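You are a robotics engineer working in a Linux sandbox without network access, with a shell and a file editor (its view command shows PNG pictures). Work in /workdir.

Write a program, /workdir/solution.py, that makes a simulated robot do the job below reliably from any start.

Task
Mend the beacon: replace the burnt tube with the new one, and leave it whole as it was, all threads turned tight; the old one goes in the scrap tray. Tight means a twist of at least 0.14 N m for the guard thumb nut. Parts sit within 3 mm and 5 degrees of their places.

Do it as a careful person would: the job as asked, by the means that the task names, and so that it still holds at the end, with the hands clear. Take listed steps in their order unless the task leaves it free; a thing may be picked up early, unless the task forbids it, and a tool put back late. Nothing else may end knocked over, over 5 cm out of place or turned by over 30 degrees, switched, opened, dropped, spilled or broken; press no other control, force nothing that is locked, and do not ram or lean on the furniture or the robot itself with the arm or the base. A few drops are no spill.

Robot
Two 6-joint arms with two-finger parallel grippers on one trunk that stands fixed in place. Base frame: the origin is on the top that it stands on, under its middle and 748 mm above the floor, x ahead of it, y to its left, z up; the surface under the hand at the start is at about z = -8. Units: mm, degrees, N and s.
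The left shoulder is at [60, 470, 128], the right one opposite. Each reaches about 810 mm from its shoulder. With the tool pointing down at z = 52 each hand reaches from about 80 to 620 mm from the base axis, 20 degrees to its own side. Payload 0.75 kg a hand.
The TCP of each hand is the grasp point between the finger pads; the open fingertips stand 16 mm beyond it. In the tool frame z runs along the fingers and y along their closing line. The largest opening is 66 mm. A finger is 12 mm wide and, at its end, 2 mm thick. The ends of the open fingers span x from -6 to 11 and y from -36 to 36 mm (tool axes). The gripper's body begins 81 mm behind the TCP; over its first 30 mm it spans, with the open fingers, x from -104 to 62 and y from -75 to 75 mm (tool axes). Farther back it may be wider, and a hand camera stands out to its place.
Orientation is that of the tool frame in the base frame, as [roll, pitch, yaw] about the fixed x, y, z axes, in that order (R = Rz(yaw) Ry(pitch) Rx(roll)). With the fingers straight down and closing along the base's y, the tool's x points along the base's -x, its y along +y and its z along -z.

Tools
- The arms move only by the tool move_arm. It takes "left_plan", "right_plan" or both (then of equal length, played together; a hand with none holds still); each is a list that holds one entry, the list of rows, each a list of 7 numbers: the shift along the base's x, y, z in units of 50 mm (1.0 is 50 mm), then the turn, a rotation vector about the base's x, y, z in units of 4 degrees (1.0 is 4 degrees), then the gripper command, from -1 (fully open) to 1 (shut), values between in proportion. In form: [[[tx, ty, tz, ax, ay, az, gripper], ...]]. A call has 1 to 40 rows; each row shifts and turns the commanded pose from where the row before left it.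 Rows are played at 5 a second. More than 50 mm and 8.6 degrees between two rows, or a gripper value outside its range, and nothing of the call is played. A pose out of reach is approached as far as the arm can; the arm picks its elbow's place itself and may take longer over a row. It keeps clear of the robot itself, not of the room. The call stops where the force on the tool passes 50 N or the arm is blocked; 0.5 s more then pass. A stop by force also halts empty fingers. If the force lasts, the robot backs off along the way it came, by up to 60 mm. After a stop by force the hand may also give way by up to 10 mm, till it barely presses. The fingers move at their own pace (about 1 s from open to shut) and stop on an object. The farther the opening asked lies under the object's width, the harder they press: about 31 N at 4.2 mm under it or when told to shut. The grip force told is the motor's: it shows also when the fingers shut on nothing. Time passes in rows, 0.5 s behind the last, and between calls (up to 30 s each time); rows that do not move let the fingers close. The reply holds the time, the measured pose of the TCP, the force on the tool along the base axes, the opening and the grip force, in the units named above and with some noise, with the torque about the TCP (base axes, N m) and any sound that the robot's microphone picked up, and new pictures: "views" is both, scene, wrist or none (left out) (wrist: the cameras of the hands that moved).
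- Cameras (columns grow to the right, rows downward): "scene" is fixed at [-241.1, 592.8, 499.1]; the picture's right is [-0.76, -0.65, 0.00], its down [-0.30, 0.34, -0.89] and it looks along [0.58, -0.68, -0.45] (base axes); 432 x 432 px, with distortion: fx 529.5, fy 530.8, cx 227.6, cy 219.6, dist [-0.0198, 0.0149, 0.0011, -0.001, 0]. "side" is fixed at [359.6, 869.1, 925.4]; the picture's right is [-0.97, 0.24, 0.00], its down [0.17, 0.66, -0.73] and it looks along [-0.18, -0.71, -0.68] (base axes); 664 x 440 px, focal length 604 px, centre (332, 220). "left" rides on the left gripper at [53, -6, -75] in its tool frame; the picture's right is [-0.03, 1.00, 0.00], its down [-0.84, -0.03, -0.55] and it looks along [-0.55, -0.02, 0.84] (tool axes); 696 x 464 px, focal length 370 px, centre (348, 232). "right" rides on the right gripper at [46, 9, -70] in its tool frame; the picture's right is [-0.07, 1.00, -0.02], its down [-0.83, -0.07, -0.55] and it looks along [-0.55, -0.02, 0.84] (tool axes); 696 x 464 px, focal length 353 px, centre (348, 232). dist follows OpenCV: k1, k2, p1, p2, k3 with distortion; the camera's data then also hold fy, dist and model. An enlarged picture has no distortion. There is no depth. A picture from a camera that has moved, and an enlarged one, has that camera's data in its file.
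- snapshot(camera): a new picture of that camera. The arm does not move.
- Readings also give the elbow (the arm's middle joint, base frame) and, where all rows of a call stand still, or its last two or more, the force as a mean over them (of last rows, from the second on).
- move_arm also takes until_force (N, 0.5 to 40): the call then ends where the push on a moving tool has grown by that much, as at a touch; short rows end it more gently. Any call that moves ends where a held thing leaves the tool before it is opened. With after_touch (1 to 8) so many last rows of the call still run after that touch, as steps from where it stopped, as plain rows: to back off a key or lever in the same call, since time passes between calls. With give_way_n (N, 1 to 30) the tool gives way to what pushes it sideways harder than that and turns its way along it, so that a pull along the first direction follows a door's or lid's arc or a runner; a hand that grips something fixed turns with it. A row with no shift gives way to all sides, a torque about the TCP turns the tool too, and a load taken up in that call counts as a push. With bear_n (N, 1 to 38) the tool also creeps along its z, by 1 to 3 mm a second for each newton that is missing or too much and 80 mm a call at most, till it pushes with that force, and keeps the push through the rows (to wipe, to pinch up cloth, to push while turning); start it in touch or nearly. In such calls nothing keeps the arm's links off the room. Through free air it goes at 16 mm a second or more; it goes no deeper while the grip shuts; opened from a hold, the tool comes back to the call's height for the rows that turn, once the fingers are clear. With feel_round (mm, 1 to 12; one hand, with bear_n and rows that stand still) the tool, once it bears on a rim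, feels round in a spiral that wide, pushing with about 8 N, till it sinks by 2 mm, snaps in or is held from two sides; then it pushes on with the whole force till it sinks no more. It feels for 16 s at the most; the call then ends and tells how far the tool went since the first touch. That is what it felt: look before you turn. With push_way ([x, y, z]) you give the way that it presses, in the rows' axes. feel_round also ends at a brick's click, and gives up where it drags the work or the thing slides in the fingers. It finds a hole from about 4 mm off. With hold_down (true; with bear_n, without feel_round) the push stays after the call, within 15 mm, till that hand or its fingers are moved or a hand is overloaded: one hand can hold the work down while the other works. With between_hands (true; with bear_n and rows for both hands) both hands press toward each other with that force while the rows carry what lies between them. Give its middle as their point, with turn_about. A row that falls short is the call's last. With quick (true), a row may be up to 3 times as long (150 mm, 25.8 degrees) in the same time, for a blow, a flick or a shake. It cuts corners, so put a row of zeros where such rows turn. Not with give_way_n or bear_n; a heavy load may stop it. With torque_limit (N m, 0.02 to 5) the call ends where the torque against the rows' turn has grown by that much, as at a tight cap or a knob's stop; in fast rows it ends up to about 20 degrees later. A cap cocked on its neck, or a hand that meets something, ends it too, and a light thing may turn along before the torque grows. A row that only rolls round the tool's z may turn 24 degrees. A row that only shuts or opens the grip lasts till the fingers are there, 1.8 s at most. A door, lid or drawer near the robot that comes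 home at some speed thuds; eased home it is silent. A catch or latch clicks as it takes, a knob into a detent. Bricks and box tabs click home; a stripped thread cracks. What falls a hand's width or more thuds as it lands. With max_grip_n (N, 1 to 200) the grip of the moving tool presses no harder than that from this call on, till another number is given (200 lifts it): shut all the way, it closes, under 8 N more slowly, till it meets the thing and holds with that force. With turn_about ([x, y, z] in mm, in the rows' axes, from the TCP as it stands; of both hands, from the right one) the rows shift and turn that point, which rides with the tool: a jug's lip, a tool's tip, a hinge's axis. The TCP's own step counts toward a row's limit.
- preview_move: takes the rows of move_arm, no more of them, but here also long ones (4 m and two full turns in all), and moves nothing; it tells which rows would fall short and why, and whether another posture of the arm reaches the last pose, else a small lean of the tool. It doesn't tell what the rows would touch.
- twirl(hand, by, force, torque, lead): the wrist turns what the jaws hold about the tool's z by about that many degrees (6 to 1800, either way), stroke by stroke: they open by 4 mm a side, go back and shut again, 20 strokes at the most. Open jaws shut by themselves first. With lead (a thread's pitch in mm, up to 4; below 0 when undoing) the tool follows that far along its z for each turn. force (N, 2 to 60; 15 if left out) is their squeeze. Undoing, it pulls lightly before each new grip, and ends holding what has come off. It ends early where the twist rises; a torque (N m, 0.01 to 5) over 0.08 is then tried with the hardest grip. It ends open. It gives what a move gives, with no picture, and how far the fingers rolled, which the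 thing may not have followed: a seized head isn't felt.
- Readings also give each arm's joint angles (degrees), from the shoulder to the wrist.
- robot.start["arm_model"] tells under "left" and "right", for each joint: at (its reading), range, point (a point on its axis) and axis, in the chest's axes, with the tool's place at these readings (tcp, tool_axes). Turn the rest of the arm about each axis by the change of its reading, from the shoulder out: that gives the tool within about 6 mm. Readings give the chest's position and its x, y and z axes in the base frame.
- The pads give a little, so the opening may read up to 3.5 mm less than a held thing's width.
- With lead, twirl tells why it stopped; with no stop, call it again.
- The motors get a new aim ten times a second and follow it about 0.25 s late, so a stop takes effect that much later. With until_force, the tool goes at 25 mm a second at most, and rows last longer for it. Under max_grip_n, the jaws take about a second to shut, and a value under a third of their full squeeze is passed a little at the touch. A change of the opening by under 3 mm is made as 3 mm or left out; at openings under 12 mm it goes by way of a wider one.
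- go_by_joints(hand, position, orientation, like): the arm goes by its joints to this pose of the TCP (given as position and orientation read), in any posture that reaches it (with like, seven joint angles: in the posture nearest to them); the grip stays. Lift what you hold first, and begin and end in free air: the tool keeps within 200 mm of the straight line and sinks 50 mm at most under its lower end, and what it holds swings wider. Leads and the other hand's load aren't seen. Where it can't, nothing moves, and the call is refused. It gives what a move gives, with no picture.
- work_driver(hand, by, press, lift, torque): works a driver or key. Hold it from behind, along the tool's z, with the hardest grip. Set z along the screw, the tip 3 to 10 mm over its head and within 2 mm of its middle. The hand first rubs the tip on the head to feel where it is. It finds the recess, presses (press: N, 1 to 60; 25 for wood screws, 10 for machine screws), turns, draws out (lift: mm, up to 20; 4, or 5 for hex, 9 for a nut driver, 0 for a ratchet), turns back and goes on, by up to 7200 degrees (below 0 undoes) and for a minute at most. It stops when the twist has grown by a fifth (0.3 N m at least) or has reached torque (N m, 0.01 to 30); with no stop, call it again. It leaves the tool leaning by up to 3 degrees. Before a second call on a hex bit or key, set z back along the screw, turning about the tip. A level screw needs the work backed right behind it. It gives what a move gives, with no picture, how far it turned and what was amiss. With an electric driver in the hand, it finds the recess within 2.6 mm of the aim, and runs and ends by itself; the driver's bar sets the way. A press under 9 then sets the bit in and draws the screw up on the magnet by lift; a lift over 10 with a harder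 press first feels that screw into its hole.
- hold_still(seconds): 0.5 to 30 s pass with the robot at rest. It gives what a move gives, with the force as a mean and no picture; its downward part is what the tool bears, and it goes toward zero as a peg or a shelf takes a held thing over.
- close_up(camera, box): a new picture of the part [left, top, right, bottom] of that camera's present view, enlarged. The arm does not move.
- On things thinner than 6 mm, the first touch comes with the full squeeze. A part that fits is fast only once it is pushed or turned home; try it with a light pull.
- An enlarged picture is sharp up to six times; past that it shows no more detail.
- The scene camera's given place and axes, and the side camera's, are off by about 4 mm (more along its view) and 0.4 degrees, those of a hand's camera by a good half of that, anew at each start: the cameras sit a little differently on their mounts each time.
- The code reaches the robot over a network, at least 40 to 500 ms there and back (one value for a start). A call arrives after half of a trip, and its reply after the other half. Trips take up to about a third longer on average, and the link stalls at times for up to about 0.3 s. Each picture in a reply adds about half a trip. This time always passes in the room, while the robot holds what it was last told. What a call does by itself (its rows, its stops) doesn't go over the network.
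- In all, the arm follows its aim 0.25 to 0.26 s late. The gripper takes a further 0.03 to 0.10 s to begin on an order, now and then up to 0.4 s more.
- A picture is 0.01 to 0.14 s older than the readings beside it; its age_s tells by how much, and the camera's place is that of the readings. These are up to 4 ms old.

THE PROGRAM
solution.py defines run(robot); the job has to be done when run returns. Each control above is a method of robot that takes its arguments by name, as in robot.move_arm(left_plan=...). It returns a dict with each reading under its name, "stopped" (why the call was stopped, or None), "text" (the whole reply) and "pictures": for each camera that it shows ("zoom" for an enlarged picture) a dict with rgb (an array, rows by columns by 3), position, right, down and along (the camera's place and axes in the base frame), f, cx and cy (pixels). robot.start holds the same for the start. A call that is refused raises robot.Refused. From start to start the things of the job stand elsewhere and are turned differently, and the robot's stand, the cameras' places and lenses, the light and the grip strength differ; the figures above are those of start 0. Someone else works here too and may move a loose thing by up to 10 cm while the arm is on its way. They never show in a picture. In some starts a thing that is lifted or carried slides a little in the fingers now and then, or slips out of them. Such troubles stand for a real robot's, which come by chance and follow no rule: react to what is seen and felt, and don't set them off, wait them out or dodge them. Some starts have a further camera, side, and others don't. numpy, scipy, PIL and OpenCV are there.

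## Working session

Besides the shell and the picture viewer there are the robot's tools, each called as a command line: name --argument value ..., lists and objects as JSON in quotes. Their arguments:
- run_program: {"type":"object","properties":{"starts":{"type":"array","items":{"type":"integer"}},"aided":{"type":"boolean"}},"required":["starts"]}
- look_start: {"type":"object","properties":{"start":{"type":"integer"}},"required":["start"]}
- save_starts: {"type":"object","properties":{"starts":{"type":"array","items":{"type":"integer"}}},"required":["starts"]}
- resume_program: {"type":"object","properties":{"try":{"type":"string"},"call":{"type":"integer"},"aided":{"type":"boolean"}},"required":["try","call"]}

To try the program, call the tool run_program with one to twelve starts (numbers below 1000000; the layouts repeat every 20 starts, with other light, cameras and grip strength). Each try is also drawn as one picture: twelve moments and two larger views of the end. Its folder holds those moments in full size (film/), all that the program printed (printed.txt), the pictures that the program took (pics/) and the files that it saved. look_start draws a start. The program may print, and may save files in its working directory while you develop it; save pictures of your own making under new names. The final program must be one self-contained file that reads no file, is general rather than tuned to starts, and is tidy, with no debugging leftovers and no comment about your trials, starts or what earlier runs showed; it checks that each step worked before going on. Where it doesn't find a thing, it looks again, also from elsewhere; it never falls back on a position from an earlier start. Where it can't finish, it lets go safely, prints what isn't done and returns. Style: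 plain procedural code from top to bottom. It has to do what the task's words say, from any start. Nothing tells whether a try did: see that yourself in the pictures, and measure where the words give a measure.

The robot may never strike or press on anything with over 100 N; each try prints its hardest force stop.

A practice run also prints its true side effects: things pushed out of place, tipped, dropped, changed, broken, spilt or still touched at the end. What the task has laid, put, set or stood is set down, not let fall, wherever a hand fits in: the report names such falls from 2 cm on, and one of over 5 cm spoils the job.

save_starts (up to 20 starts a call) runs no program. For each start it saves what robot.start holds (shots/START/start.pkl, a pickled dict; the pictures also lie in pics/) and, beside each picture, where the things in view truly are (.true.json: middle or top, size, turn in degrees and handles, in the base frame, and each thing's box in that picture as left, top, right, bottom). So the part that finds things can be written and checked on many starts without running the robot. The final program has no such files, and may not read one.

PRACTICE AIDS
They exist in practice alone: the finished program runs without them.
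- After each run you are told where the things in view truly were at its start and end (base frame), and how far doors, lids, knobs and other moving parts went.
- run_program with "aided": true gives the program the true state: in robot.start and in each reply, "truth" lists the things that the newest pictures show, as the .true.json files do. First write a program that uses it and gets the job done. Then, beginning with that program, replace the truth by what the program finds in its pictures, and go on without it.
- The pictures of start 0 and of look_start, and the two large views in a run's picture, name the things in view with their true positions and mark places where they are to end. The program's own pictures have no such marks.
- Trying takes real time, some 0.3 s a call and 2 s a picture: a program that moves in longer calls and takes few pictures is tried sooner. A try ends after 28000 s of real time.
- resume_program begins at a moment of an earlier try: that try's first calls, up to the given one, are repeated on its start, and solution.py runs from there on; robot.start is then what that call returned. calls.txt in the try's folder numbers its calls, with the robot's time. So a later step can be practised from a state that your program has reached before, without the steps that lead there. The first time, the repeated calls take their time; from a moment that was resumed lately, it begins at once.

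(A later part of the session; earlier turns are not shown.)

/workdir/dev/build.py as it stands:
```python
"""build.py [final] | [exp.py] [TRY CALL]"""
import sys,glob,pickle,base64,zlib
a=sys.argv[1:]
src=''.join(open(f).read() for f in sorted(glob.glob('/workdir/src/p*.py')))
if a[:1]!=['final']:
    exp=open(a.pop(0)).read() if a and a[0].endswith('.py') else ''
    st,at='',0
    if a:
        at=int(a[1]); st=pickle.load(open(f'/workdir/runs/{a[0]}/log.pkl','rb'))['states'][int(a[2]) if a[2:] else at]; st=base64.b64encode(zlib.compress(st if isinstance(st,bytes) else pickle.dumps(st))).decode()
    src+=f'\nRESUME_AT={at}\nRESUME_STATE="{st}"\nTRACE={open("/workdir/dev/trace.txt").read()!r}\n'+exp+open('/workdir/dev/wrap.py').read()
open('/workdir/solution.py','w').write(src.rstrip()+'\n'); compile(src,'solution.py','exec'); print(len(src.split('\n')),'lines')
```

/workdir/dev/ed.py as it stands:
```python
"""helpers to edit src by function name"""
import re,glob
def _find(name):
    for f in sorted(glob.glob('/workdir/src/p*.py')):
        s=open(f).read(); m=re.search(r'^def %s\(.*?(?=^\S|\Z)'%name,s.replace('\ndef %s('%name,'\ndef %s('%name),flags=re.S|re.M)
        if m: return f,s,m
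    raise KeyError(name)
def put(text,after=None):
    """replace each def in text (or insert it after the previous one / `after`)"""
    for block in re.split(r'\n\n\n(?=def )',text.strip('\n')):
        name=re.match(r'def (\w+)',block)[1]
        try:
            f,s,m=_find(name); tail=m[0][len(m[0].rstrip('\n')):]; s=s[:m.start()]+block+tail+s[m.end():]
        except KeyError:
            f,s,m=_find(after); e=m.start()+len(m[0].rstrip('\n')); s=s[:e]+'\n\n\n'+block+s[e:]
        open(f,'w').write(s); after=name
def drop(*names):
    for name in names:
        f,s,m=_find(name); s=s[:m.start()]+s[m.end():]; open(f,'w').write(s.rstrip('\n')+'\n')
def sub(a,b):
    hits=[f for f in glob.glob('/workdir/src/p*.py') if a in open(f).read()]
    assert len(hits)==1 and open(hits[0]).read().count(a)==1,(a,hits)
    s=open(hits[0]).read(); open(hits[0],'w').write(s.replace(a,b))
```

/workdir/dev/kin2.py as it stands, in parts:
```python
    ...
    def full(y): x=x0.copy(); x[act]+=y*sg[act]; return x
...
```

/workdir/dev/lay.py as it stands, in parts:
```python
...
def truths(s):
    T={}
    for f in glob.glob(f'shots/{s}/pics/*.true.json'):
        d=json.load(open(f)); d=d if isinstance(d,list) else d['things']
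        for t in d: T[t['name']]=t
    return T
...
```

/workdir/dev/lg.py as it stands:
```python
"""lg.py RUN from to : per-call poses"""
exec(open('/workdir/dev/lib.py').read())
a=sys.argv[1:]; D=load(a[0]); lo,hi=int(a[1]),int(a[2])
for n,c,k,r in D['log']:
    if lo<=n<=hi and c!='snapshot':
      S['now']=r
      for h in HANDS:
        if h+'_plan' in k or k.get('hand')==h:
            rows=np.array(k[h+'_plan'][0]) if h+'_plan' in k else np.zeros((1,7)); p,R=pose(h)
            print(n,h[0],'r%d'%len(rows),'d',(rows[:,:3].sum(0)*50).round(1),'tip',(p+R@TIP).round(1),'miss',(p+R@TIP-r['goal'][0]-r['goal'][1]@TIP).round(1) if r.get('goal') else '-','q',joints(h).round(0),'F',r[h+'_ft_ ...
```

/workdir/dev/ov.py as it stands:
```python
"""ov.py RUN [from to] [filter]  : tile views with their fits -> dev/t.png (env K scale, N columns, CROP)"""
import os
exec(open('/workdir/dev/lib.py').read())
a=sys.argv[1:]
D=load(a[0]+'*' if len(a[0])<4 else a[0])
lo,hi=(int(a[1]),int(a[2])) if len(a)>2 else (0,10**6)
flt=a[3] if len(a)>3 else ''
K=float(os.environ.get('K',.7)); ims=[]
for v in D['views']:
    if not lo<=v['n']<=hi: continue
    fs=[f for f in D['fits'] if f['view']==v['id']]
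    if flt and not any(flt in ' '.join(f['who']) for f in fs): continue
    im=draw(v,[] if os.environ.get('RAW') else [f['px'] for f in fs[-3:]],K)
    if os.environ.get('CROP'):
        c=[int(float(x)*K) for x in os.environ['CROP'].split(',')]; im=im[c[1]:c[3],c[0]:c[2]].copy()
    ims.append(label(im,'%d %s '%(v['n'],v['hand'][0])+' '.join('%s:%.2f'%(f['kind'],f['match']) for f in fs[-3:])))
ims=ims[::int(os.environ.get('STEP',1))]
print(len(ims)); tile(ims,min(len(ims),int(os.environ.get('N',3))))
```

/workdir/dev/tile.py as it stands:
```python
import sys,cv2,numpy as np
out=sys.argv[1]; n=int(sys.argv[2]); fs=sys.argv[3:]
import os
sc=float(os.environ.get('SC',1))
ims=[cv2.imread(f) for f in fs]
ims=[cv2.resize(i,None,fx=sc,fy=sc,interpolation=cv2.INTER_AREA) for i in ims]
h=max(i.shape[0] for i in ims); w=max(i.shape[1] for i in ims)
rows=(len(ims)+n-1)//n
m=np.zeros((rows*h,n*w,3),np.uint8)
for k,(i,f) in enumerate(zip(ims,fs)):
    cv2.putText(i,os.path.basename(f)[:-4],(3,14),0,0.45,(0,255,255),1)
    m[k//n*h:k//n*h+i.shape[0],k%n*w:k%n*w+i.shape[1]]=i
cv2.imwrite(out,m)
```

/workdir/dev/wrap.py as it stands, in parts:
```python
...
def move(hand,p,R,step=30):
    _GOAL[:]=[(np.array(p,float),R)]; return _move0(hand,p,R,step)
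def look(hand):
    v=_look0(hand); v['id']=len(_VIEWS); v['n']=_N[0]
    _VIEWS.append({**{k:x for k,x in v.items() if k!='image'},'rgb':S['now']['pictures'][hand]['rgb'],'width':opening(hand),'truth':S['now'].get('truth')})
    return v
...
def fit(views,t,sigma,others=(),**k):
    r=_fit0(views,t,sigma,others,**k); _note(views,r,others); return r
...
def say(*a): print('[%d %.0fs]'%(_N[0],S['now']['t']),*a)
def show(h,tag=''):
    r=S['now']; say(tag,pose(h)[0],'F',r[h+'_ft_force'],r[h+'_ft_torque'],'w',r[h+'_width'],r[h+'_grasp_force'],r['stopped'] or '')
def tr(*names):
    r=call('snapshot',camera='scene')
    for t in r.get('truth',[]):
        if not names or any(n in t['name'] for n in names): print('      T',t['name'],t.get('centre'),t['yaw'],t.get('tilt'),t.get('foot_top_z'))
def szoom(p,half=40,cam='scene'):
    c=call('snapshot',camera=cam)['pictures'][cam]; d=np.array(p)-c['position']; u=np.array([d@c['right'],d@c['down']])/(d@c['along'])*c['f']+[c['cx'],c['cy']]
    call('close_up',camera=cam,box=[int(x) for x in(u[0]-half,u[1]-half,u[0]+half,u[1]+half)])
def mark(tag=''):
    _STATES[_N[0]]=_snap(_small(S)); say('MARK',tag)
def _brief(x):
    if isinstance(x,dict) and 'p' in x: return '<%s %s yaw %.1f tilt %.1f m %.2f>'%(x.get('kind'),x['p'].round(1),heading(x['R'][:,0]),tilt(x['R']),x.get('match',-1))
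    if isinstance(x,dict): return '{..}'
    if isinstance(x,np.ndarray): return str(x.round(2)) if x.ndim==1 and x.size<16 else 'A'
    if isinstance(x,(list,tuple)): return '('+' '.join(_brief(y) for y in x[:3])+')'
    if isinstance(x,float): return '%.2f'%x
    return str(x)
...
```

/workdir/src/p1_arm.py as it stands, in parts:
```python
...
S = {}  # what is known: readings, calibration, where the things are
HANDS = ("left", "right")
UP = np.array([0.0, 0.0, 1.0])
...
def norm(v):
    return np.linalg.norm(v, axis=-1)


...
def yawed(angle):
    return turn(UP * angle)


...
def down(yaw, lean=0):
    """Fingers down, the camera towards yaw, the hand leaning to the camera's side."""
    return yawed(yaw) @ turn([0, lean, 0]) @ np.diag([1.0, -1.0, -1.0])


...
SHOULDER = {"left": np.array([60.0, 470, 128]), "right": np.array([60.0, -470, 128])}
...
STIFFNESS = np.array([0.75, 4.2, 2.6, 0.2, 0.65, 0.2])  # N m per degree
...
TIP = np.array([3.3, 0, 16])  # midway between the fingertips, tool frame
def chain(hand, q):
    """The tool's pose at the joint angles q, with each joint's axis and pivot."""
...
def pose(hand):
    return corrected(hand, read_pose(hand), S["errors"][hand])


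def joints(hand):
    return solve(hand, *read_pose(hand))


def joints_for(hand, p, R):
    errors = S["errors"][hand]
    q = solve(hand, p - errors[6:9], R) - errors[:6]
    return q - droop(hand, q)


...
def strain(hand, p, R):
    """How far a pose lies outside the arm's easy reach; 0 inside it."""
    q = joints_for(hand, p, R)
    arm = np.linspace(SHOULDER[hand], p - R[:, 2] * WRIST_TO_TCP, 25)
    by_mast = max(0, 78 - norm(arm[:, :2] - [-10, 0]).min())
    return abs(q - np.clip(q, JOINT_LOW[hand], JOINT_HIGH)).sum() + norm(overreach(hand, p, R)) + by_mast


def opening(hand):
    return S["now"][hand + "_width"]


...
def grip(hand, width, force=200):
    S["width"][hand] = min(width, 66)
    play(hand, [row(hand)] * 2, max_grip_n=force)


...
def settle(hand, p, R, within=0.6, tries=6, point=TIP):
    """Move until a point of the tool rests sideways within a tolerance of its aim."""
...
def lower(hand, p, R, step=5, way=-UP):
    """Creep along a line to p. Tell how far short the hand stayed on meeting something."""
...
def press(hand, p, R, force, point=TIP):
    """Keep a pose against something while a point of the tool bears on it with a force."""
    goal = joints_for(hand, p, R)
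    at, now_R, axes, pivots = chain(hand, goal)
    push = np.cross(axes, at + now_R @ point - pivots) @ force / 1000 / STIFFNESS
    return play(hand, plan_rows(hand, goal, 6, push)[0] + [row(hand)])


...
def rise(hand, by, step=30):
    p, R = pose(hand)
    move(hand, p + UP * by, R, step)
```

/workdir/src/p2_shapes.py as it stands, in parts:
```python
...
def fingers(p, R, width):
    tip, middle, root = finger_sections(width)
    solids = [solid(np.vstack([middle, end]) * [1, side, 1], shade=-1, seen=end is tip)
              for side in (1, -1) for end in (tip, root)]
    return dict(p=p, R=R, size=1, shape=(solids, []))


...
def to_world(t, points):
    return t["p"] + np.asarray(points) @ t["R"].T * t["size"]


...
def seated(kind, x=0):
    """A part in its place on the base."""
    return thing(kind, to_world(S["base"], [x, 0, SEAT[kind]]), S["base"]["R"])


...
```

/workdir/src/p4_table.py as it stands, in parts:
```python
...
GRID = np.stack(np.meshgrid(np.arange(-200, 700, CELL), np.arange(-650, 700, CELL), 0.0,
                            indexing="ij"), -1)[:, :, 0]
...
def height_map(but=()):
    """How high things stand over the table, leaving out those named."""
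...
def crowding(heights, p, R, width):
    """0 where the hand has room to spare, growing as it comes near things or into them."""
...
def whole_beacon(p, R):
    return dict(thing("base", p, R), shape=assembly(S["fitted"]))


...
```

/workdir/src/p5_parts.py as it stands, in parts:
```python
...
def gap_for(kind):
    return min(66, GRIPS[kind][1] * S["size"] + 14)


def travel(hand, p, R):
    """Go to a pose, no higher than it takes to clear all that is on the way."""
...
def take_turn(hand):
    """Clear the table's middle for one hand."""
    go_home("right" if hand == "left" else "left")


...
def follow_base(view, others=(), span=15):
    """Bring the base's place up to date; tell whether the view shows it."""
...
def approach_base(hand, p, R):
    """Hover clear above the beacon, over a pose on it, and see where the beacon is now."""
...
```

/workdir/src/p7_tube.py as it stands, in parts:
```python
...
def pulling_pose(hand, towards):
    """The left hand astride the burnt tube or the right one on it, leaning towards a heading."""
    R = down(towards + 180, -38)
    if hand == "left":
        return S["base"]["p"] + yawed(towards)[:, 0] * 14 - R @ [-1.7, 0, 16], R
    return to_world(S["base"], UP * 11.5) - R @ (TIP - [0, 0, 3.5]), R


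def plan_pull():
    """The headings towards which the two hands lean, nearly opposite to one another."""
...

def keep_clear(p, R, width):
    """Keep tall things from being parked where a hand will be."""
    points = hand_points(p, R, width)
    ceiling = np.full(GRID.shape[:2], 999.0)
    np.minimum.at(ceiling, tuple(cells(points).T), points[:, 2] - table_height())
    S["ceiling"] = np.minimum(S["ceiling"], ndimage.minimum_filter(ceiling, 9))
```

View /workdir/dev/t.png

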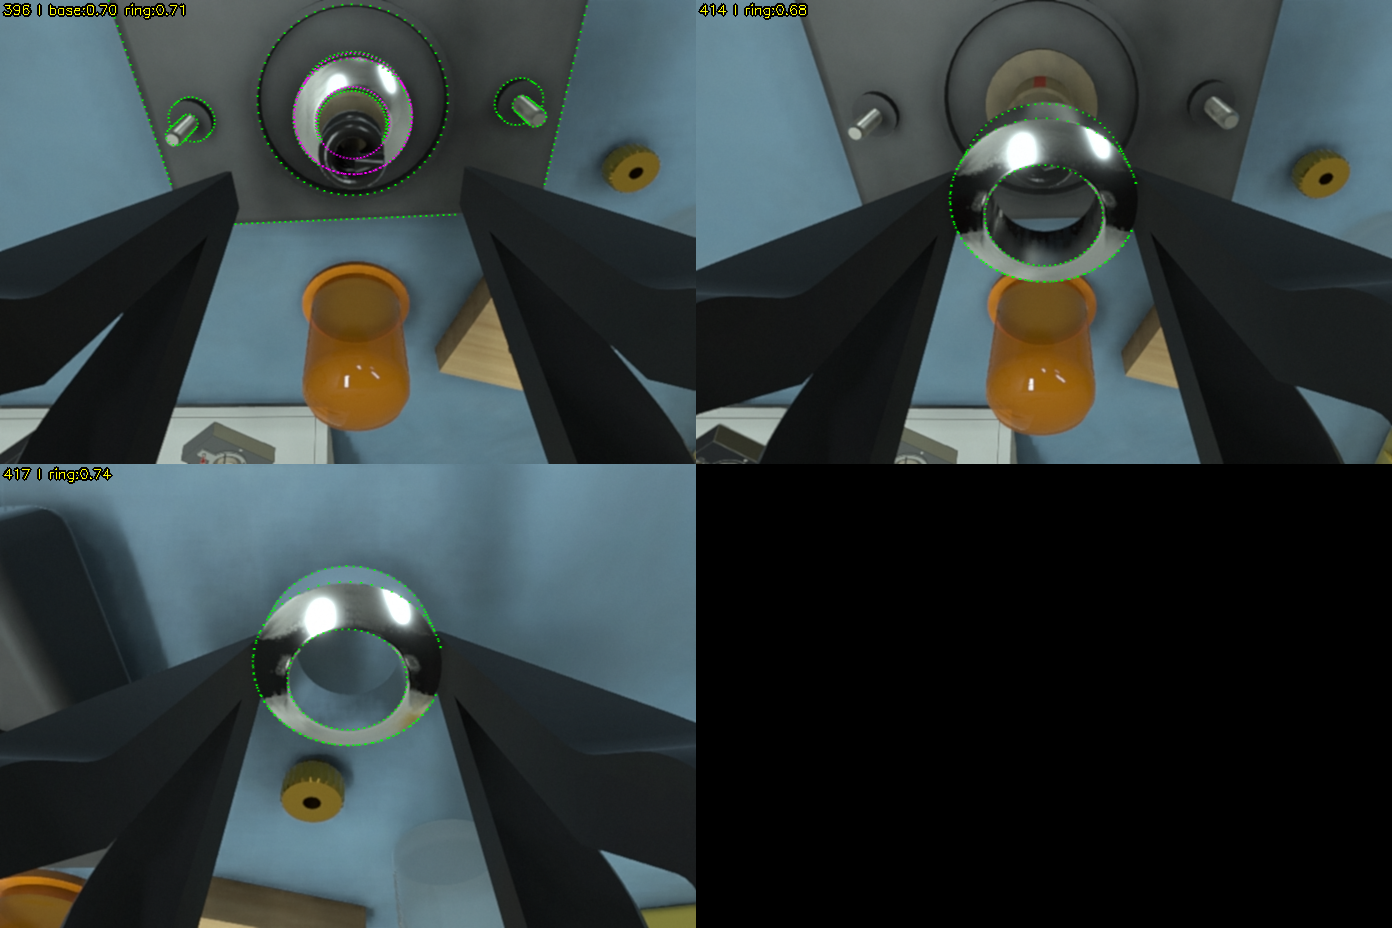

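```bash
cd /workdir && python - <<'E'
import sys; sys.path.insert(0,'dev')
from ed import *
sub("R = down(towards + 180, -38)","R = down(towards + 180, -42)")
put('''
def bear_on_base(towards):
    """Hold the base down with the left hand."""
    take_turn("left")
    grip("left", 52 * S["size"])
    approach_base("left", *pulling_pose("left", towards))
    p, R = pulling_pose("left", towards)
    settle("left", p + UP * 25, R, 1.2)
    follow_base(look("left"))
    p, R = pulling_pose("left", towards)
    lower("left", p - UP * 2, R)
    press("left", *pose("left"), -UP * 18)
''',after='keep_clear')
E
cat > dev/exp.py <<'E'
def experiment(robot):
    rise("left",40)
    tw=plan_pull()
    bear_on_base(tw["left"]); show("left"); say(joints("left"))
    tr('base','burnt')
    h="right"
    grip(h,gap_for("tube"))
    p,R=pulling_pose(h,tw[h]); back=yawed(tw[h])[:,0]
    travel(h,p+UP*90+back*90,R)
    move(h,p+UP*30+back*30,R)
    other=[fingers(*pose("left"),opening("left"))]
    say(follow_base(look(h),other),S['base']['p'])
    p,R=pulling_pose(h,tw[h])
    settle(h,p-R[:,2]*18,R,1.2)
    v=look(h); say(follow_base(v,other),S['base']['p'])
    t=fit([v],seated("tube"),[2,2,1,0,0,0],other); say(_brief(t))
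    p,R=pulling_pose(h,tw[h])
    lower(h,p,R,5,R[:,2])
    look(h); szoom(p,60)
    grip(h,0); show(h)
    mark('gripped')
    p,R=pose(h)
    for force in range(4,33,4):
        press(h,p,R,UP*force); show(h,force); show("left")
        if pose(h)[0][2]-p[2]>14: break
    look(h); look("left"); szoom(p,60); tr('base','burnt')
E
python dev/build.py dev/exp.py 020_start14 429
```

```text
1485 lines
```

resume_program --try "020_start14" --call 429 --aided true

```text
start 14: the program ran to its end; ended at 675 s after 42 calls; force stops 0; side effects: beacon base is still touched; beacon burnt is still touched; picture: runs/022_start14/film.png
truly, at the start (base frame, mm): beacon base middle [298.0, 183.0, 24.0], turned -96.0 degrees; new tube middle [369.0, -46.0, 11.0], turned -76.0 degrees; amber dome middle [299.0, 184.0, 69.0], turned -96.0 degrees; wire guard middle [298.0, 183.0, 83.0], turned -96.0 degrees; guard thumb nut middle [305.0, 244.0, 47.0], turned 127.0 degrees; guard thumb nut middle [291.0, 121.0, 45.0], turned -96.0 degrees; scrap top [305.0, -173.0, -2.0], turned -64.0 degrees; spare tube holder middle [478.0, 242.0, 5.0], turned -123.0 degrees; alarm clock middle [546.0, -604.0, 67.0], turned -112.0 degrees; scrap tray middle [305.0, -173.0, 11.0], turned -64.0 degrees
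truly, at the end (base frame, mm): beacon base middle [304.0, 181.0, 24.0], turned -100.0 degrees; new tube middle [144.0, 110.0, 27.0], turned -8.0 degrees; reflector ring middle [314.0, 323.0, 2.0], turned -103.0 degrees; clear inner lens middle [433.0, 340.0, 26.0], turned -104.0 degrees; amber dome middle [434.0, 145.0, 33.0], turned -98.0 degrees; wire guard middle [133.0, 231.0, 42.0], turned -97.0 degrees; guard thumb nut middle [372.0, 297.0, 2.0], turned -51.0 degrees; guard thumb nut middle [192.0, 161.0, 2.0], turned 21.0 degrees; burnt tube middle [310.0, 198.0, 105.0], turned -101.0 degrees; scrap top [305.0, -173.0, -2.0], turned -64.0 degrees; spare tube holder middle [478.0, 242.0, 5.0], turned -123.0 degrees; scrap tray middle [305.0, -173.0, 11.0], turned -64.0 degrees; leaflet middle [577.0, -125.0, 125.0], turned -103.0 degrees; fuse bin middle [613.0, 464.0, 56.0], turned -91.0 degrees
[430 634s]   plan_pull() -> {..}
[444 650s]  [302.99 198.12  44.46] F [5.0, -14.9, 27.3] [-0.47, 0.8, 0.76] w 50.9 0.0 
[444 650s] [-26.84  18.8  118.75 -63.25  45.53 -63.27]
      T beacon base [302.0, 176.0, 24.0] -101.0 0 [-5.0, 53.0]
      T burnt tube [302.0, 177.0, 51.0] -101.0 0 [19.0, 83.0]
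[449 656s] True [299.04 177.14  28.32]
[452 658s] True [298.76 177.24  28.41]
[452 658s] <tube [298.7 177.4  28.4] yaw -101.7 tilt 0.0 m 0.75>
[460 664s]  [297.07 168.25  48.27] F [-0.4, -3.9, 2.3] [-0.13, 0.06, 0.06] w 22.1 33.5 
[460 664s] MARK gripped
[461 666s] 4 [297.26 168.15  48.28] F [-4.7, -13.9, 1.5] [-0.38, 0.14, 0.13] w 22.1 33.1 
[461 666s]  [302.82 198.16  44.56] F [5.3, -16.2, 27.6] [-0.42, 0.79, 0.7] w 50.9 0.1 
[462 667s] 8 [297.32 168.59  48.59] F [-1.9, -6.4, -11.3] [-0.57, 0.09, 0.01] w 22.1 33.7 
[462 667s]  [302.86 198.58  44.76] F [4.9, -12.4, 31.0] [-0.38, 0.82, 0.71] w 51.1 0.0 
[463 669s] 12 [297.36 169.18  49.16] F [-2.9, -10.8, -16.2] [-0.56, 0.0, 0.27] w 22.1 33.1 
[463 669s]  [303.18 199.19  44.56] F [4.8, -10.5, 32.0] [-0.32, 0.83, 0.65] w 51.3 0.0 
[464 670s] 16 [298.02 170.78  50.43] F [-2.4, -5.7, -17.9] [-0.63, 0.13, 0.18] w 22.1 33.3 
[464 670s]  [303.54 200.19  44.77] F [4.1, -9.1, 34.7] [-0.24, 0.97, 0.55] w 51.4 0.1 
[465 672s] 20 [298.59 171.8   51.34] F [-5.1, -14.7, -19.1] [-0.71, 0.06, 0.41] w 22.1 32.9 
[465 672s]  [303.74 200.8   44.56] F [4.8, -9.5, 34.6] [-0.19, 0.96, 0.47] w 51.4 0.0 
[466 674s] 24 [305.03 189.26 101.4 ] F [2.6, 0.8, -11.1] [0.11, -0.07, 0.01] w 22.1 33.2 
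[466 674s]  [304.58 201.7   45.06] F [3.1, -7.9, 30.5] [-1.32, 0.73, 0.63] w 51.8 0.0 
      T beacon base [304.0, 181.0, 24.0] -100.0 0 [-5.0, 53.0]
      T burnt tube [310.0, 198.0, 105.0] -101.0 3 [72.0, 138.0]
[471 674s] MARK end
real 40.495659828186035 cpu 1.084079024
```

```bash
cd /workdir && ls runs/022_start14/pics/*.png; python dev/tile.py dev/t2.png 2 runs/022_start14/pics/*zoom*.png; K=.8 N=3 python dev/ov.py 022_start14 429 480; python -c "
import cv2,numpy as np
a=cv2.imread('dev/t.png');b=cv2.imread('dev/t2.png');b=cv2.resize(b,None,fx=a.shape[1]/b.shape[1]*.7,fy=a.shape[1]/b.shape[1]*.7);b=np.pad(b,((0,0),(0,a.shape[1]-b.shape[1]),(0,0)));cv2.imwrite('dev/t.png',np.vstack([a,b]))"
```

```text
runs/022_start14/pics/479_left.png
runs/022_start14/pics/481_left.png
runs/022_start14/pics/491_scene.png
runs/022_start14/pics/495_right.png
runs/022_start14/pics/498_right.png
runs/022_start14/pics/503_right.png
runs/022_start14/pics/504_scene.png
runs/022_start14/pics/505_zoom.png
runs/022_start14/pics/513_right.png
runs/022_start14/pics/514_left.png
runs/022_start14/pics/515_scene.png
runs/022_start14/pics/516_zoom.png
runs/022_start14/pics/517_scene.png
7
```

View /workdir/dev/t.png

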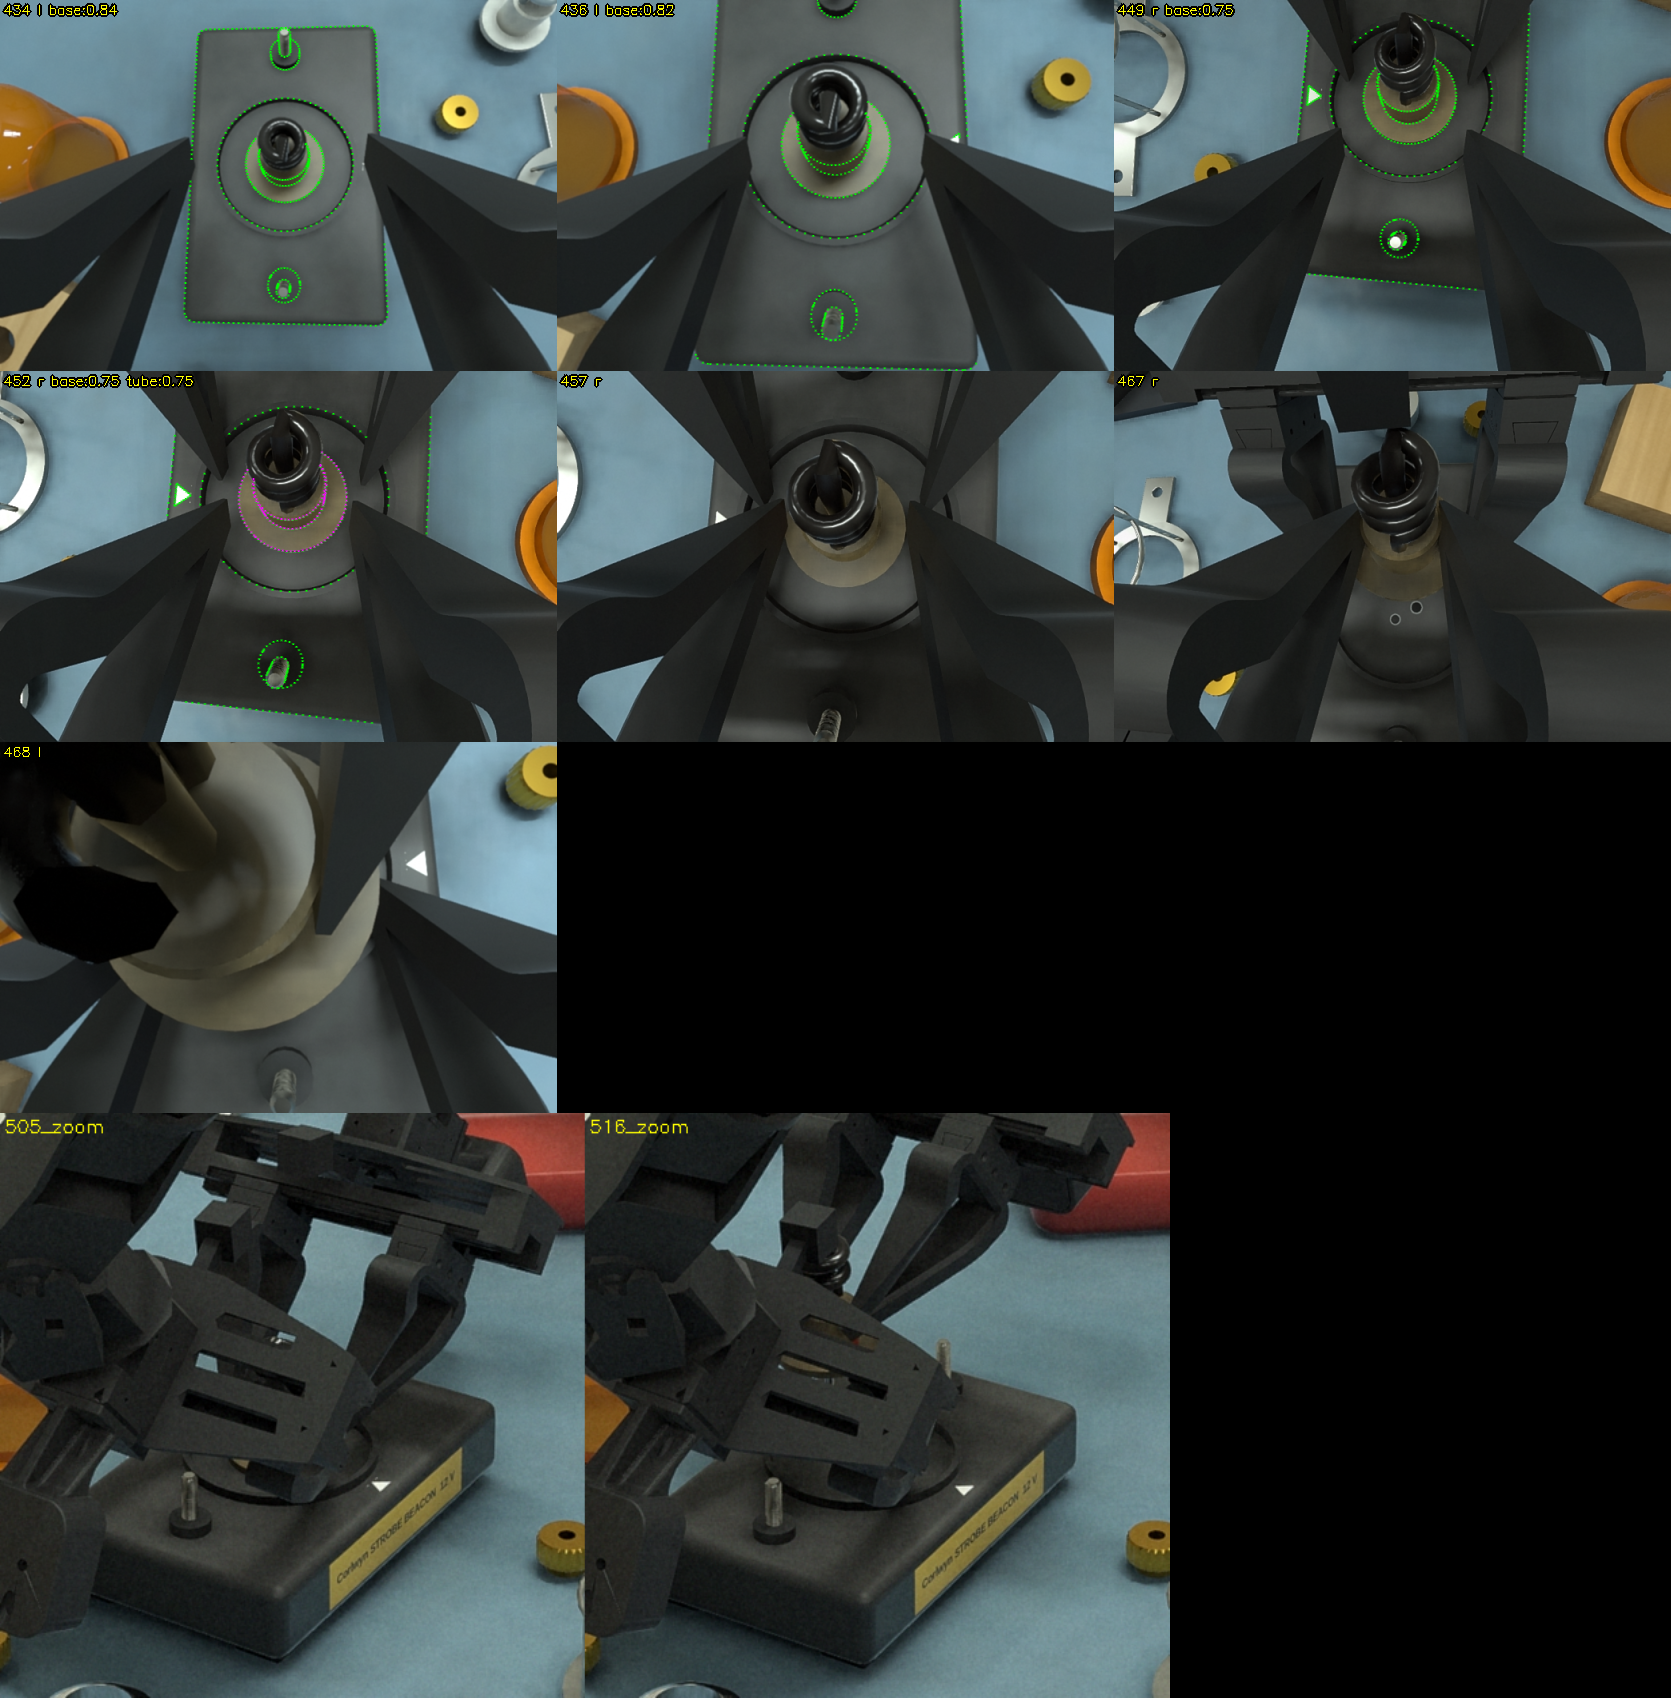

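```bash
cd /workdir && python dev/lg.py 022_start14 429 470 | cut -c1-190
```

```text
430 l r3 d [-1.7 -0.8 41. ] tip [311.9 324.1  62.2] miss [ 0.2 -0.4  0.6] q [-28.   5. 115.  -3.  57. -20.] F [-0.3, -0.3, -3.9] T 0.03 w 55.6 0.1  
431 l r2 d [0. 0. 0.] tip [311.7 323.7  62.3] miss - q [-28.   5. 115.  -3.  57. -20.] F [0.1, -0.9, -3.3] T 0.06 w 52.6 0.0  
432 l r2 d [-0.7  0.  20.9] tip [311.3 323.7  82.5] miss [-0.4  0.1 -0.3] q [-28.   3. 113.  -3.  61. -20.] F [0.6, -0.7, -4.0] T 0.02 w 52.6 0.0  
433 l r14 d [  -6.5 -119.8   13.5] tip [302.4 189.5 103. ] miss [0.8 1.7 1.1] q [-25.   9. 115. -56.  54. -77.] F [1.3, 1.0, 1.7] T -0.11 w 52.6 0.1  
435 l r3 d [ -0.4  -2.  -48. ] tip [300.5 186.   56.1] miss [-0.3 -0.7 -0.3] q [-26.  16. 118. -61.  48. -68.] F [1.3, 0.4, 3.2] T -0.04 w 52.6 0.1  
437 l r1 d [ 3.   3.4 -5.2] tip [299.1 186.   51.3] miss [-1.6 -0.8  0.1] q [-26.  16. 119. -62.  48. -67.] F [0.6, -0.8, 3.0] T -0.06 w 52.6 0.1  
438 l r1 d [ 1.7  1.  -5.2] tip [300.6 187.6  46.4] miss [-0.2  0.8  0.1] q [-26.  17. 119. -63.  47. -66.] F [0.9, -1.2, 2.8] T -0.02 w 52.6 0.0  
439 l r1 d [-2.7 -3.4 -5.2] tip [301.9 186.3  41.1] miss [ 1.1 -0.5 -0.2] q [-26.  18. 119. -64.  46. -65.] F [0.9, 0.1, 2.5] T -0.04 w 52.6 0.1  
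440 l r1 d [ 0.3  1.6 -5.2] tip [301.  186.6  36. ] miss [ 0.2 -0.2 -0.2] q [-26.  19. 119. -65.  46. -63.] F [0.9, 0.2, 2.7] T -0.06 w 52.6 0.0  
441 l r1 d [-0.1  0.2 -5.2] tip [300.9 185.9  34.4] miss [ 0.2 -0.9  3.5] q [-26.  19. 120. -66.  46. -62.] F [-0.8, 3.5, 12.2] T -0.06 w 52.6 0.5  
442 l r1 d [ 3.3 -2.  -1.2] tip [301.5 185.8  34.5] miss [ 0.7 -1.   4.4] q [-26.  19. 119. -66.  47. -62.] F [-10.1, 8.0, 14.1] T 0.21 w 52.5 0.1  
443 l r1 d [-3.7  1.5 -5.4] tip [301.6 185.9  34.5] miss [ 0.8 -0.9  4.4] q [-26.  19. 119. -66.  47. -62.] F [-5.0, 9.9, 21.4] T 0.0 w 52.4 0.0  
444 l r7 d [-13.9  22.3 -20.9] tip [300.6 185.4  34.5] miss - q [-27.  19. 119. -63.  46. -63.] F [5.0, -14.9, 27.3] T 0.76 w 50.9 0.0  
446 r r2 d [0. 0. 0.] tip [ 303.7 -331.2  318.9] miss - q [ 30.  -1.  72.  -1. 106.  29.] F [-0.8, 0.4, -2.7] T -0.05 w 38.5 0.0  
447 r r17 d [ -30.   420.3 -185.1] tip [284.4  93.  129.3] miss [0.6 2.7 1.4] q [ 65.  35.  73.  19.  30. 151.] F [-2.7, -7.5, -0.1] T 0.09 w 38.5 0.1  
448 r r4 d [  9.4  57.7 -59. ] tip [294.3 148.7  68.2] miss [ 0.1 -0.7  0.3] q [ 67.  49.  60.  17.  28. 153.] F [-2.8, -7.3, 0.0] T 0.08 w 38.5 0.1  
450 r r2 d [  2.7  19.1 -16.5] tip [298.7 167.4  52.1] miss [ 1.4 -0.2  1.2] q [ 67.  55.  54.  16.  29. 155.] F [-3.2, -8.8, 0.6] T 0.04 w 38.5 0.1  
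451 r r1 d [-2.3 -2.  -5.7] tip [297.4 166.5  50. ] miss [ 0.  -1.1 -0.9] q [ 67.  55.  54.  16.  29. 155.] F [-0.3, -4.0, 0.6] T -0.01 w 38.5 0.0  
453 r r1 d [1.4 6.5 1.7] tip [297.3 171.4  46.5] miss [-0.4  0.5 -0.8] q [ 68.  56.  52.  16.  29. 155.] F [-3.3, -8.1, 1.3] T 0.0 w 38.5 0.1  
454 r r1 d [ 0.9  3.4 -3.4] tip [298.  175.3  44.3] miss [-0.4  0.5  1.4] q [ 68.  57.  51.  16.  29. 155.] F [-3.4, -9.2, 1.3] T 0.02 w 38.5 0.0  
455 r r1 d [ 0.8  2.3 -4.5] tip [298.6 177.1  39.2] miss [-0.2 -0.5 -0.6] q [ 68.  58.  50.  16.  30. 155.] F [-3.1, -10.2, 1.0] T 0.03 w 38.5 0.1  
456 r r1 d [ 0.5  2.5 -1.4] tip [300.1 179.3  37.6] miss [ 0.9 -0.3 -0. ] q [ 68.  58.  49.  16.  30. 156.] F [-3.4, -9.2, 0.1] T 0.07 w 38.5 0.0  
460 r r2 d [0. 0. 0.] tip [299.4 181.2  38.7] miss - q [ 68.  58.  49.  15.  29. 156.] F [-0.4, -3.9, 2.3] T 0.06 w 22.1 33.5  
461 r r4 d [ 2.6  5.3 16.1] tip [299.6 181.1  38.7] miss - q [ 68.  58.  49.  15.  29. 156.] F [-4.7, -13.9, 1.5] T 0.13 w 22.1 33.1  
462 r r6 d [-0.1  5.4 24.3] tip [299.6 181.6  39. ] miss - q [ 68.  58.  49.  16.  29. 155.] F [-1.9, -6.4, -11.3] T 0.01 w 22.1 33.7  
463 r r5 d [ 1.5  4.1 19.8] tip [299.7 182.2  39.6] miss - q [ 68.  58.  49.  15.  29. 156.] F [-2.9, -10.8, -16.2] T 0.27 w 22.1 33.1  
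464 r r4 d [ 0.7  1.7 11.2] tip [300.4 184.   41.1] miss - q [ 68.  58.  49.  16.  28. 155.] F [-2.4, -5.7, -17.9] T 0.18 w 22.1 33.3  
465 r r5 d [ 1.3  3.1 16.3] tip [301.1 185.   42.1] miss - q [ 68.  58.  49.  16.  28. 156.] F [-5.1, -14.7, -19.1] T 0.41 w 22.1 32.9  
466 r r5 d [ 1.5  3.4 19.3] tip [308.  203.5  93.9] miss - q [ 68.  57.  46.  18.  25. 156.] F [2.6, 0.8, -11.1] T 0.01 w 22.1 33.2  
```

```bash
cd /workdir && cat dev/lay.py | head -40; ls runs; ls dev
```

```text
import json,glob,numpy as np,cv2
def truths(s):
    T={}
    for f in glob.glob(f'shots/{s}/pics/*.true.json'):
        d=json.load(open(f)); d=d if isinstance(d,list) else d['things']
        for t in d: T[t['name']]=t
    return T
if __name__=='__main__':
  ims=[]
  for s in range(1,20):
    T=truths(s)
    if s==3:
        for t in T.values(): print(t)
    k=.33; im=np.full((300,400,3),255,np.uint8); P=lambda p:(int(200-p[1]*k),int(250-p[0]*k))
    for y in(470,-470): cv2.circle(im,P([60,y]),int(100*k),(0,0,0),1); cv2.circle(im,P([60,y]),int(590*k),(200,200,200),1)
    cv2.circle(im,P([0,0]),int(55*k),(0,0,0),1)
    for n,t in T.items():
        c=t.get('centre') or t.get('top'); 
        if c is None: continue
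        a=np.radians(t.get('yaw') or 0); R=np.array([[np.cos(a),-np.sin(a)],[np.sin(a),np.cos(a)]])
        pts=np.array([P(np.array(c[:2])+R@(np.array(t['size'][:2])/2*q)) for q in([1,1],[1,-1],[-1,-1],[-1,1])])
        col={'beacon base':(0,140,255),'new tube':(255,0,0),'scrap tray':(0,0,255),'spare tube holder':(0,150,0)}.get(n,(90,90,90))
        cv2.polylines(im,[pts],True,col,1)
    cv2.putText(im,str(s),(5,20),0,.6,(0,0,0)); im[-1]=0; im[:,-1]=0; ims.append(im)
    b=T['beacon base']['centre']; print(s,b,T['beacon base']['yaw'],'dl %.0f dr %.0f'%(np.hypot(b[0]-60,b[1]-470),np.hypot(b[0]-60,b[1]+470)))
  ims.append(ims[0]*0); cv2.imwrite('dev/t.png',np.vstack([np.hstack(ims[i:i+4]) for i in range(0,20,4)]))
001_start0
004_start16
005_start16
006_start16
007_start16
007_start5
008_start16
008_start2
009_start16
010_start16
011_start16
012_start16
013_start16
014_start16
015_start16
016_start1
016_start10
016_start14
016_start16
016_start2
016_start3
017_start1
017_start14
017_start17
017_start2
018_start14
018_start2
019_start14
019_start2
020_start14
020_start17
020_start2
021_start2
022_start14
a.py
build.py
cmd.py
e_survey.py
ed.py
ex16.py
exp.py
fing.py
geo.py
kin.py
kin2.py
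lay.py
lg.py
lib.py
lib0.py
m0.png
m1.png
mont.py
motion.py
ov.py
rect.py
sag.py
sag2.py
sfm.py
sfm16.pkl
sfm2.pkl
stiff.py
t.png
t1.py
t2.png
t2.py
t3.py
t4.py
t5.py
tile.py
trace.txt
vision.py
wrap.py
```

```bash
cd /workdir && cat > dev/fake.py <<'E'
exec(open('/workdir/dev/lib.py').read())
sys.path.insert(0,'dev'); from lay import truths
def fake(s):
    T=truths(s); b=T['beacon base']
    S.clear(); S.update(size=1.0,things={},held={},errors={h:np.zeros(15) for h in HANDS},level=28,ceiling=np.full(GRID.shape[:2],999.),fitted=[('tube',0)])
    S['base']=S['things']['base']=whole_beacon([*b['centre'][:2],28],yawed(b['yaw']))
    S['main']=min(HANDS,key=lambda h:norm(SHOULDER[h]-S['base']['p']))
    H=np.zeros(GRID.shape[:2])
    for n,t in T.items():
        if n in('beacon base','new tube','amber dome','wire guard','guard thumb nut','scrap','burnt tube','reflector ring','clear inner lens') or 'centre' not in t: continue
        L=(GRID-[*t['centre'][:2],0])@yawed(t['yaw']); m=(abs(L[...,:2])<np.array(t['size'][:2])/2).all(-1); h=np.full(m.shape,t['size'][2])
        if n=='leaflet':
            d=(L[...,1]*np.sign(yawed(t['yaw'])[0,1])+t['size'][1]/2); h=np.minimum(h,20+1.6*d)
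        H[m]=np.maximum(H[m],h[m])
    S['fixed']=H; return T
E
cat > dev/t1.py <<'E'
exec(open('/workdir/dev/fake.py').read())
LE={}
def pulling_pose(hand, towards):
    R = down(towards + 180, -LE[hand])
    if hand == "left":
        return S["base"]["p"] + yawed(towards)[:, 0] * 14 - R @ [-1.7, 0, 16]+UP*3, R
    return to_world(S["base"], UP * 11.5) - R @ (TIP - [0, 0, 3.5]), R
for s in range(1,21):
    fake(s); H=height_map(but=['base']); out=[]
    for LE['left'],LE['right'] in((42,42),(52,42),(52,30)):
        tw=plan_pull(); c=[]
        for h in HANDS:
            p,R=pulling_pose(h,tw[h]); c+=[strain(h,p,R)+strain(h,p+UP*60,R),crowding(H,p,R,50)]
        q=joints_for(h,p,R); at,nR,ax,pv=chain(h,q); push=np.cross(ax,at+nR@TIP-pv)@(UP*22)/1000/STIFFNESS; p2,R2=chain(h,q+push)[:2]; d=(p2+R2@TIP-at-nR@TIP)@yawed(tw['left'])
        out.append('%4d %4d c %s d %s q45 %s'%(tw['left'],tw['right'],np.round(c).astype(int),d.round().astype(int),joints_for('left',*pulling_pose('left',tw['left']))[3:5].round().astype(int)))
    print(s,' | '.join(out))
E
python dev/t1.py
```

```text
1   90  -90 c [0 0 0 0] d [ 23 -10  44] q45 [-62  20] |   90  -90 c [0 0 0 0] d [ 23 -10  44] q45 [-107   23] |   90  -90 c [0 0 0 0] d [ 28 -12  45] q45 [-107   23]
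2   85  -90 c [0 0 0 0] d [29 -2 86] q45 [-79  32] |   90  -90 c [0 0 0 0] d [29 -5 86] q45 [-107   39] |   70 -110 c [0 0 6 0] d [27 -1 78] q45 [-78  53]
3   90  -90 c [0 0 0 0] d [ 24 -12  50] q45 [-68  22] |   95  -90 c [0 0 0 0] d [ 22 -14  50] q45 [-117   23] |   95  -85 c [0 0 0 0] d [ 28 -11  51] q45 [-117   23]
4   90  -90 c [0 0 0 0] d [30 -7 81] q45 [-90  22] |   90  -90 c [0 0 0 0] d [30 -7 81] q45 [-118   35] |   90  -85 c [0 0 0 0] d [28  1 74] q45 [-118   35]
5   90  -90 c [0 0 0 0] d [ 25 -13  59] q45 [-75  25] |   95  -90 c [0 0 0 0] d [ 24 -15  59] q45 [-115   28] |   95  -85 c [0 0 0 0] d [29 -9 60] q45 [-115   28]
6   90  -85 c [0 0 0 0] d [ 28 -10  67] q45 [-91  20] |   90  -85 c [0 0 0 0] d [ 28 -10  67] q45 [-122   31] |   90  -90 c [0 0 0 0] d [30 -4 65] q45 [-122   31]
7   80  -80 c [0 0 0 0] d [25 -2 46] q45 [-73  21] |   85  -80 c [0 0 0 0] d [25 -4 46] q45 [-122   24] |   85  -90 c [0 0 0 0] d [31 -5 49] q45 [-122   24]
8   95  -90 c [0 0 0 0] d [ 24 -15  63] q45 [-81  21] |  100  -90 c [0 0 0 0] d [ 23 -17  63] q45 [-127   26] |  100  -80 c [0 0 0 0] d [30 -8 63] q45 [-127   26]
9   80  -80 c [0 0 0 0] d [29 -3 64] q45 [-87  23] |   85  -80 c [0 0 0 0] d [28 -6 64] q45 [-126   31] |   85  -85 c [0 0 0 0] d [31  0 63] q45 [-126   31]
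10   75 -100 c [0 0 0 0] d [29 -9 70] q45 [-61  44] |  105 -100 c [0 0 0 0] d [ 20 -22  70] q45 [-125   26] |  105  -75 c [0 0 0 0] d [31 -6 69] q45 [-125   26]
11   95  -95 c [0 0 0 0] d [ 29 -11  80] q45 [-92  21] |   95  -95 c [0 0 0 0] d [ 29 -11  80] q45 [-121   34] |   95  -85 c [0 0 0 0] d [29 -2 73] q45 [-121   34]
12  105  -95 c [0 0 0 0] d [ 25 -14  87] q45 [-93  21] |  105  -95 c [0 0 0 0] d [ 25 -14  87] q45 [-121   34] |  105  -95 c [ 0  0 26  0] d [24 -8 79] q45 [-121   34]
13   85  -85 c [0 0 0 0] d [26 -8 55] q45 [-77  24] |   90  -85 c [0 0 0 0] d [ 25 -11  55] q45 [-118   28] |   90  -90 c [0 0 0 0] d [30 -8 56] q45 [-118   28]
14   80 -100 c [0 0 0 0] d [28 -5 88] q45 [-62  47] |   80 -100 c [0 0 0 0] d [28 -5 88] q45 [-74  54] |   80 -100 c [ 0  0 43  0] d [25  2 80] q45 [-74  54]
15  125  -55 c [0 0 0 0] d [ 29 -18  64] q45 [80 22] |  120  -60 c [0 0 0 0] d [ 28 -16  61] q45 [124  26] |   85  -90 c [0 0 0 0] d [31 -4 54] q45 [-119   28]
16   95  -90 c [0 0 0 0] d [ 26 -15  68] q45 [-88  20] |   95  -90 c [0 0 0 0] d [ 26 -15  68] q45 [-120   31] |   95  -85 c [0 0 0 0] d [30 -6 66] q45 [-120   31]
17   90  -90 c [0 0 0 0] d [ 24 -11  45] q45 [-57  22] |   90  -90 c [0 0 0 0] d [ 24 -11  45] q45 [-99  24] |   90  -90 c [0 0 0 0] d [ 27 -12  45] q45 [-99  24]
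18   90  -85 c [0 0 0 0] d [ 26 -11  56] q45 [-81  20] |   95  -85 c [0 0 0 0] d [ 25 -13  56] q45 [-128   25] |   85  -95 c [0 0 0 0] d [31 -6 58] q45 [-106   32]
19   90  -85 c [0 0 0 0] d [ 26 -11  58] q45 [-82  20] |   95  -85 c [0 0 0 0] d [ 25 -13  58] q45 [-128   26] |   95  -85 c [0 0 0 0] d [30 -8 58] q45 [-128   26]Traceback (most recent call last):
  File "/workdir/dev/t1.py", line 9, in <module>
    fake(s); H=height_map(but=['base']); out=[]
    ~~~~^^^
  File "<string>", line 4, in fake
KeyError: 'beacon base'
```

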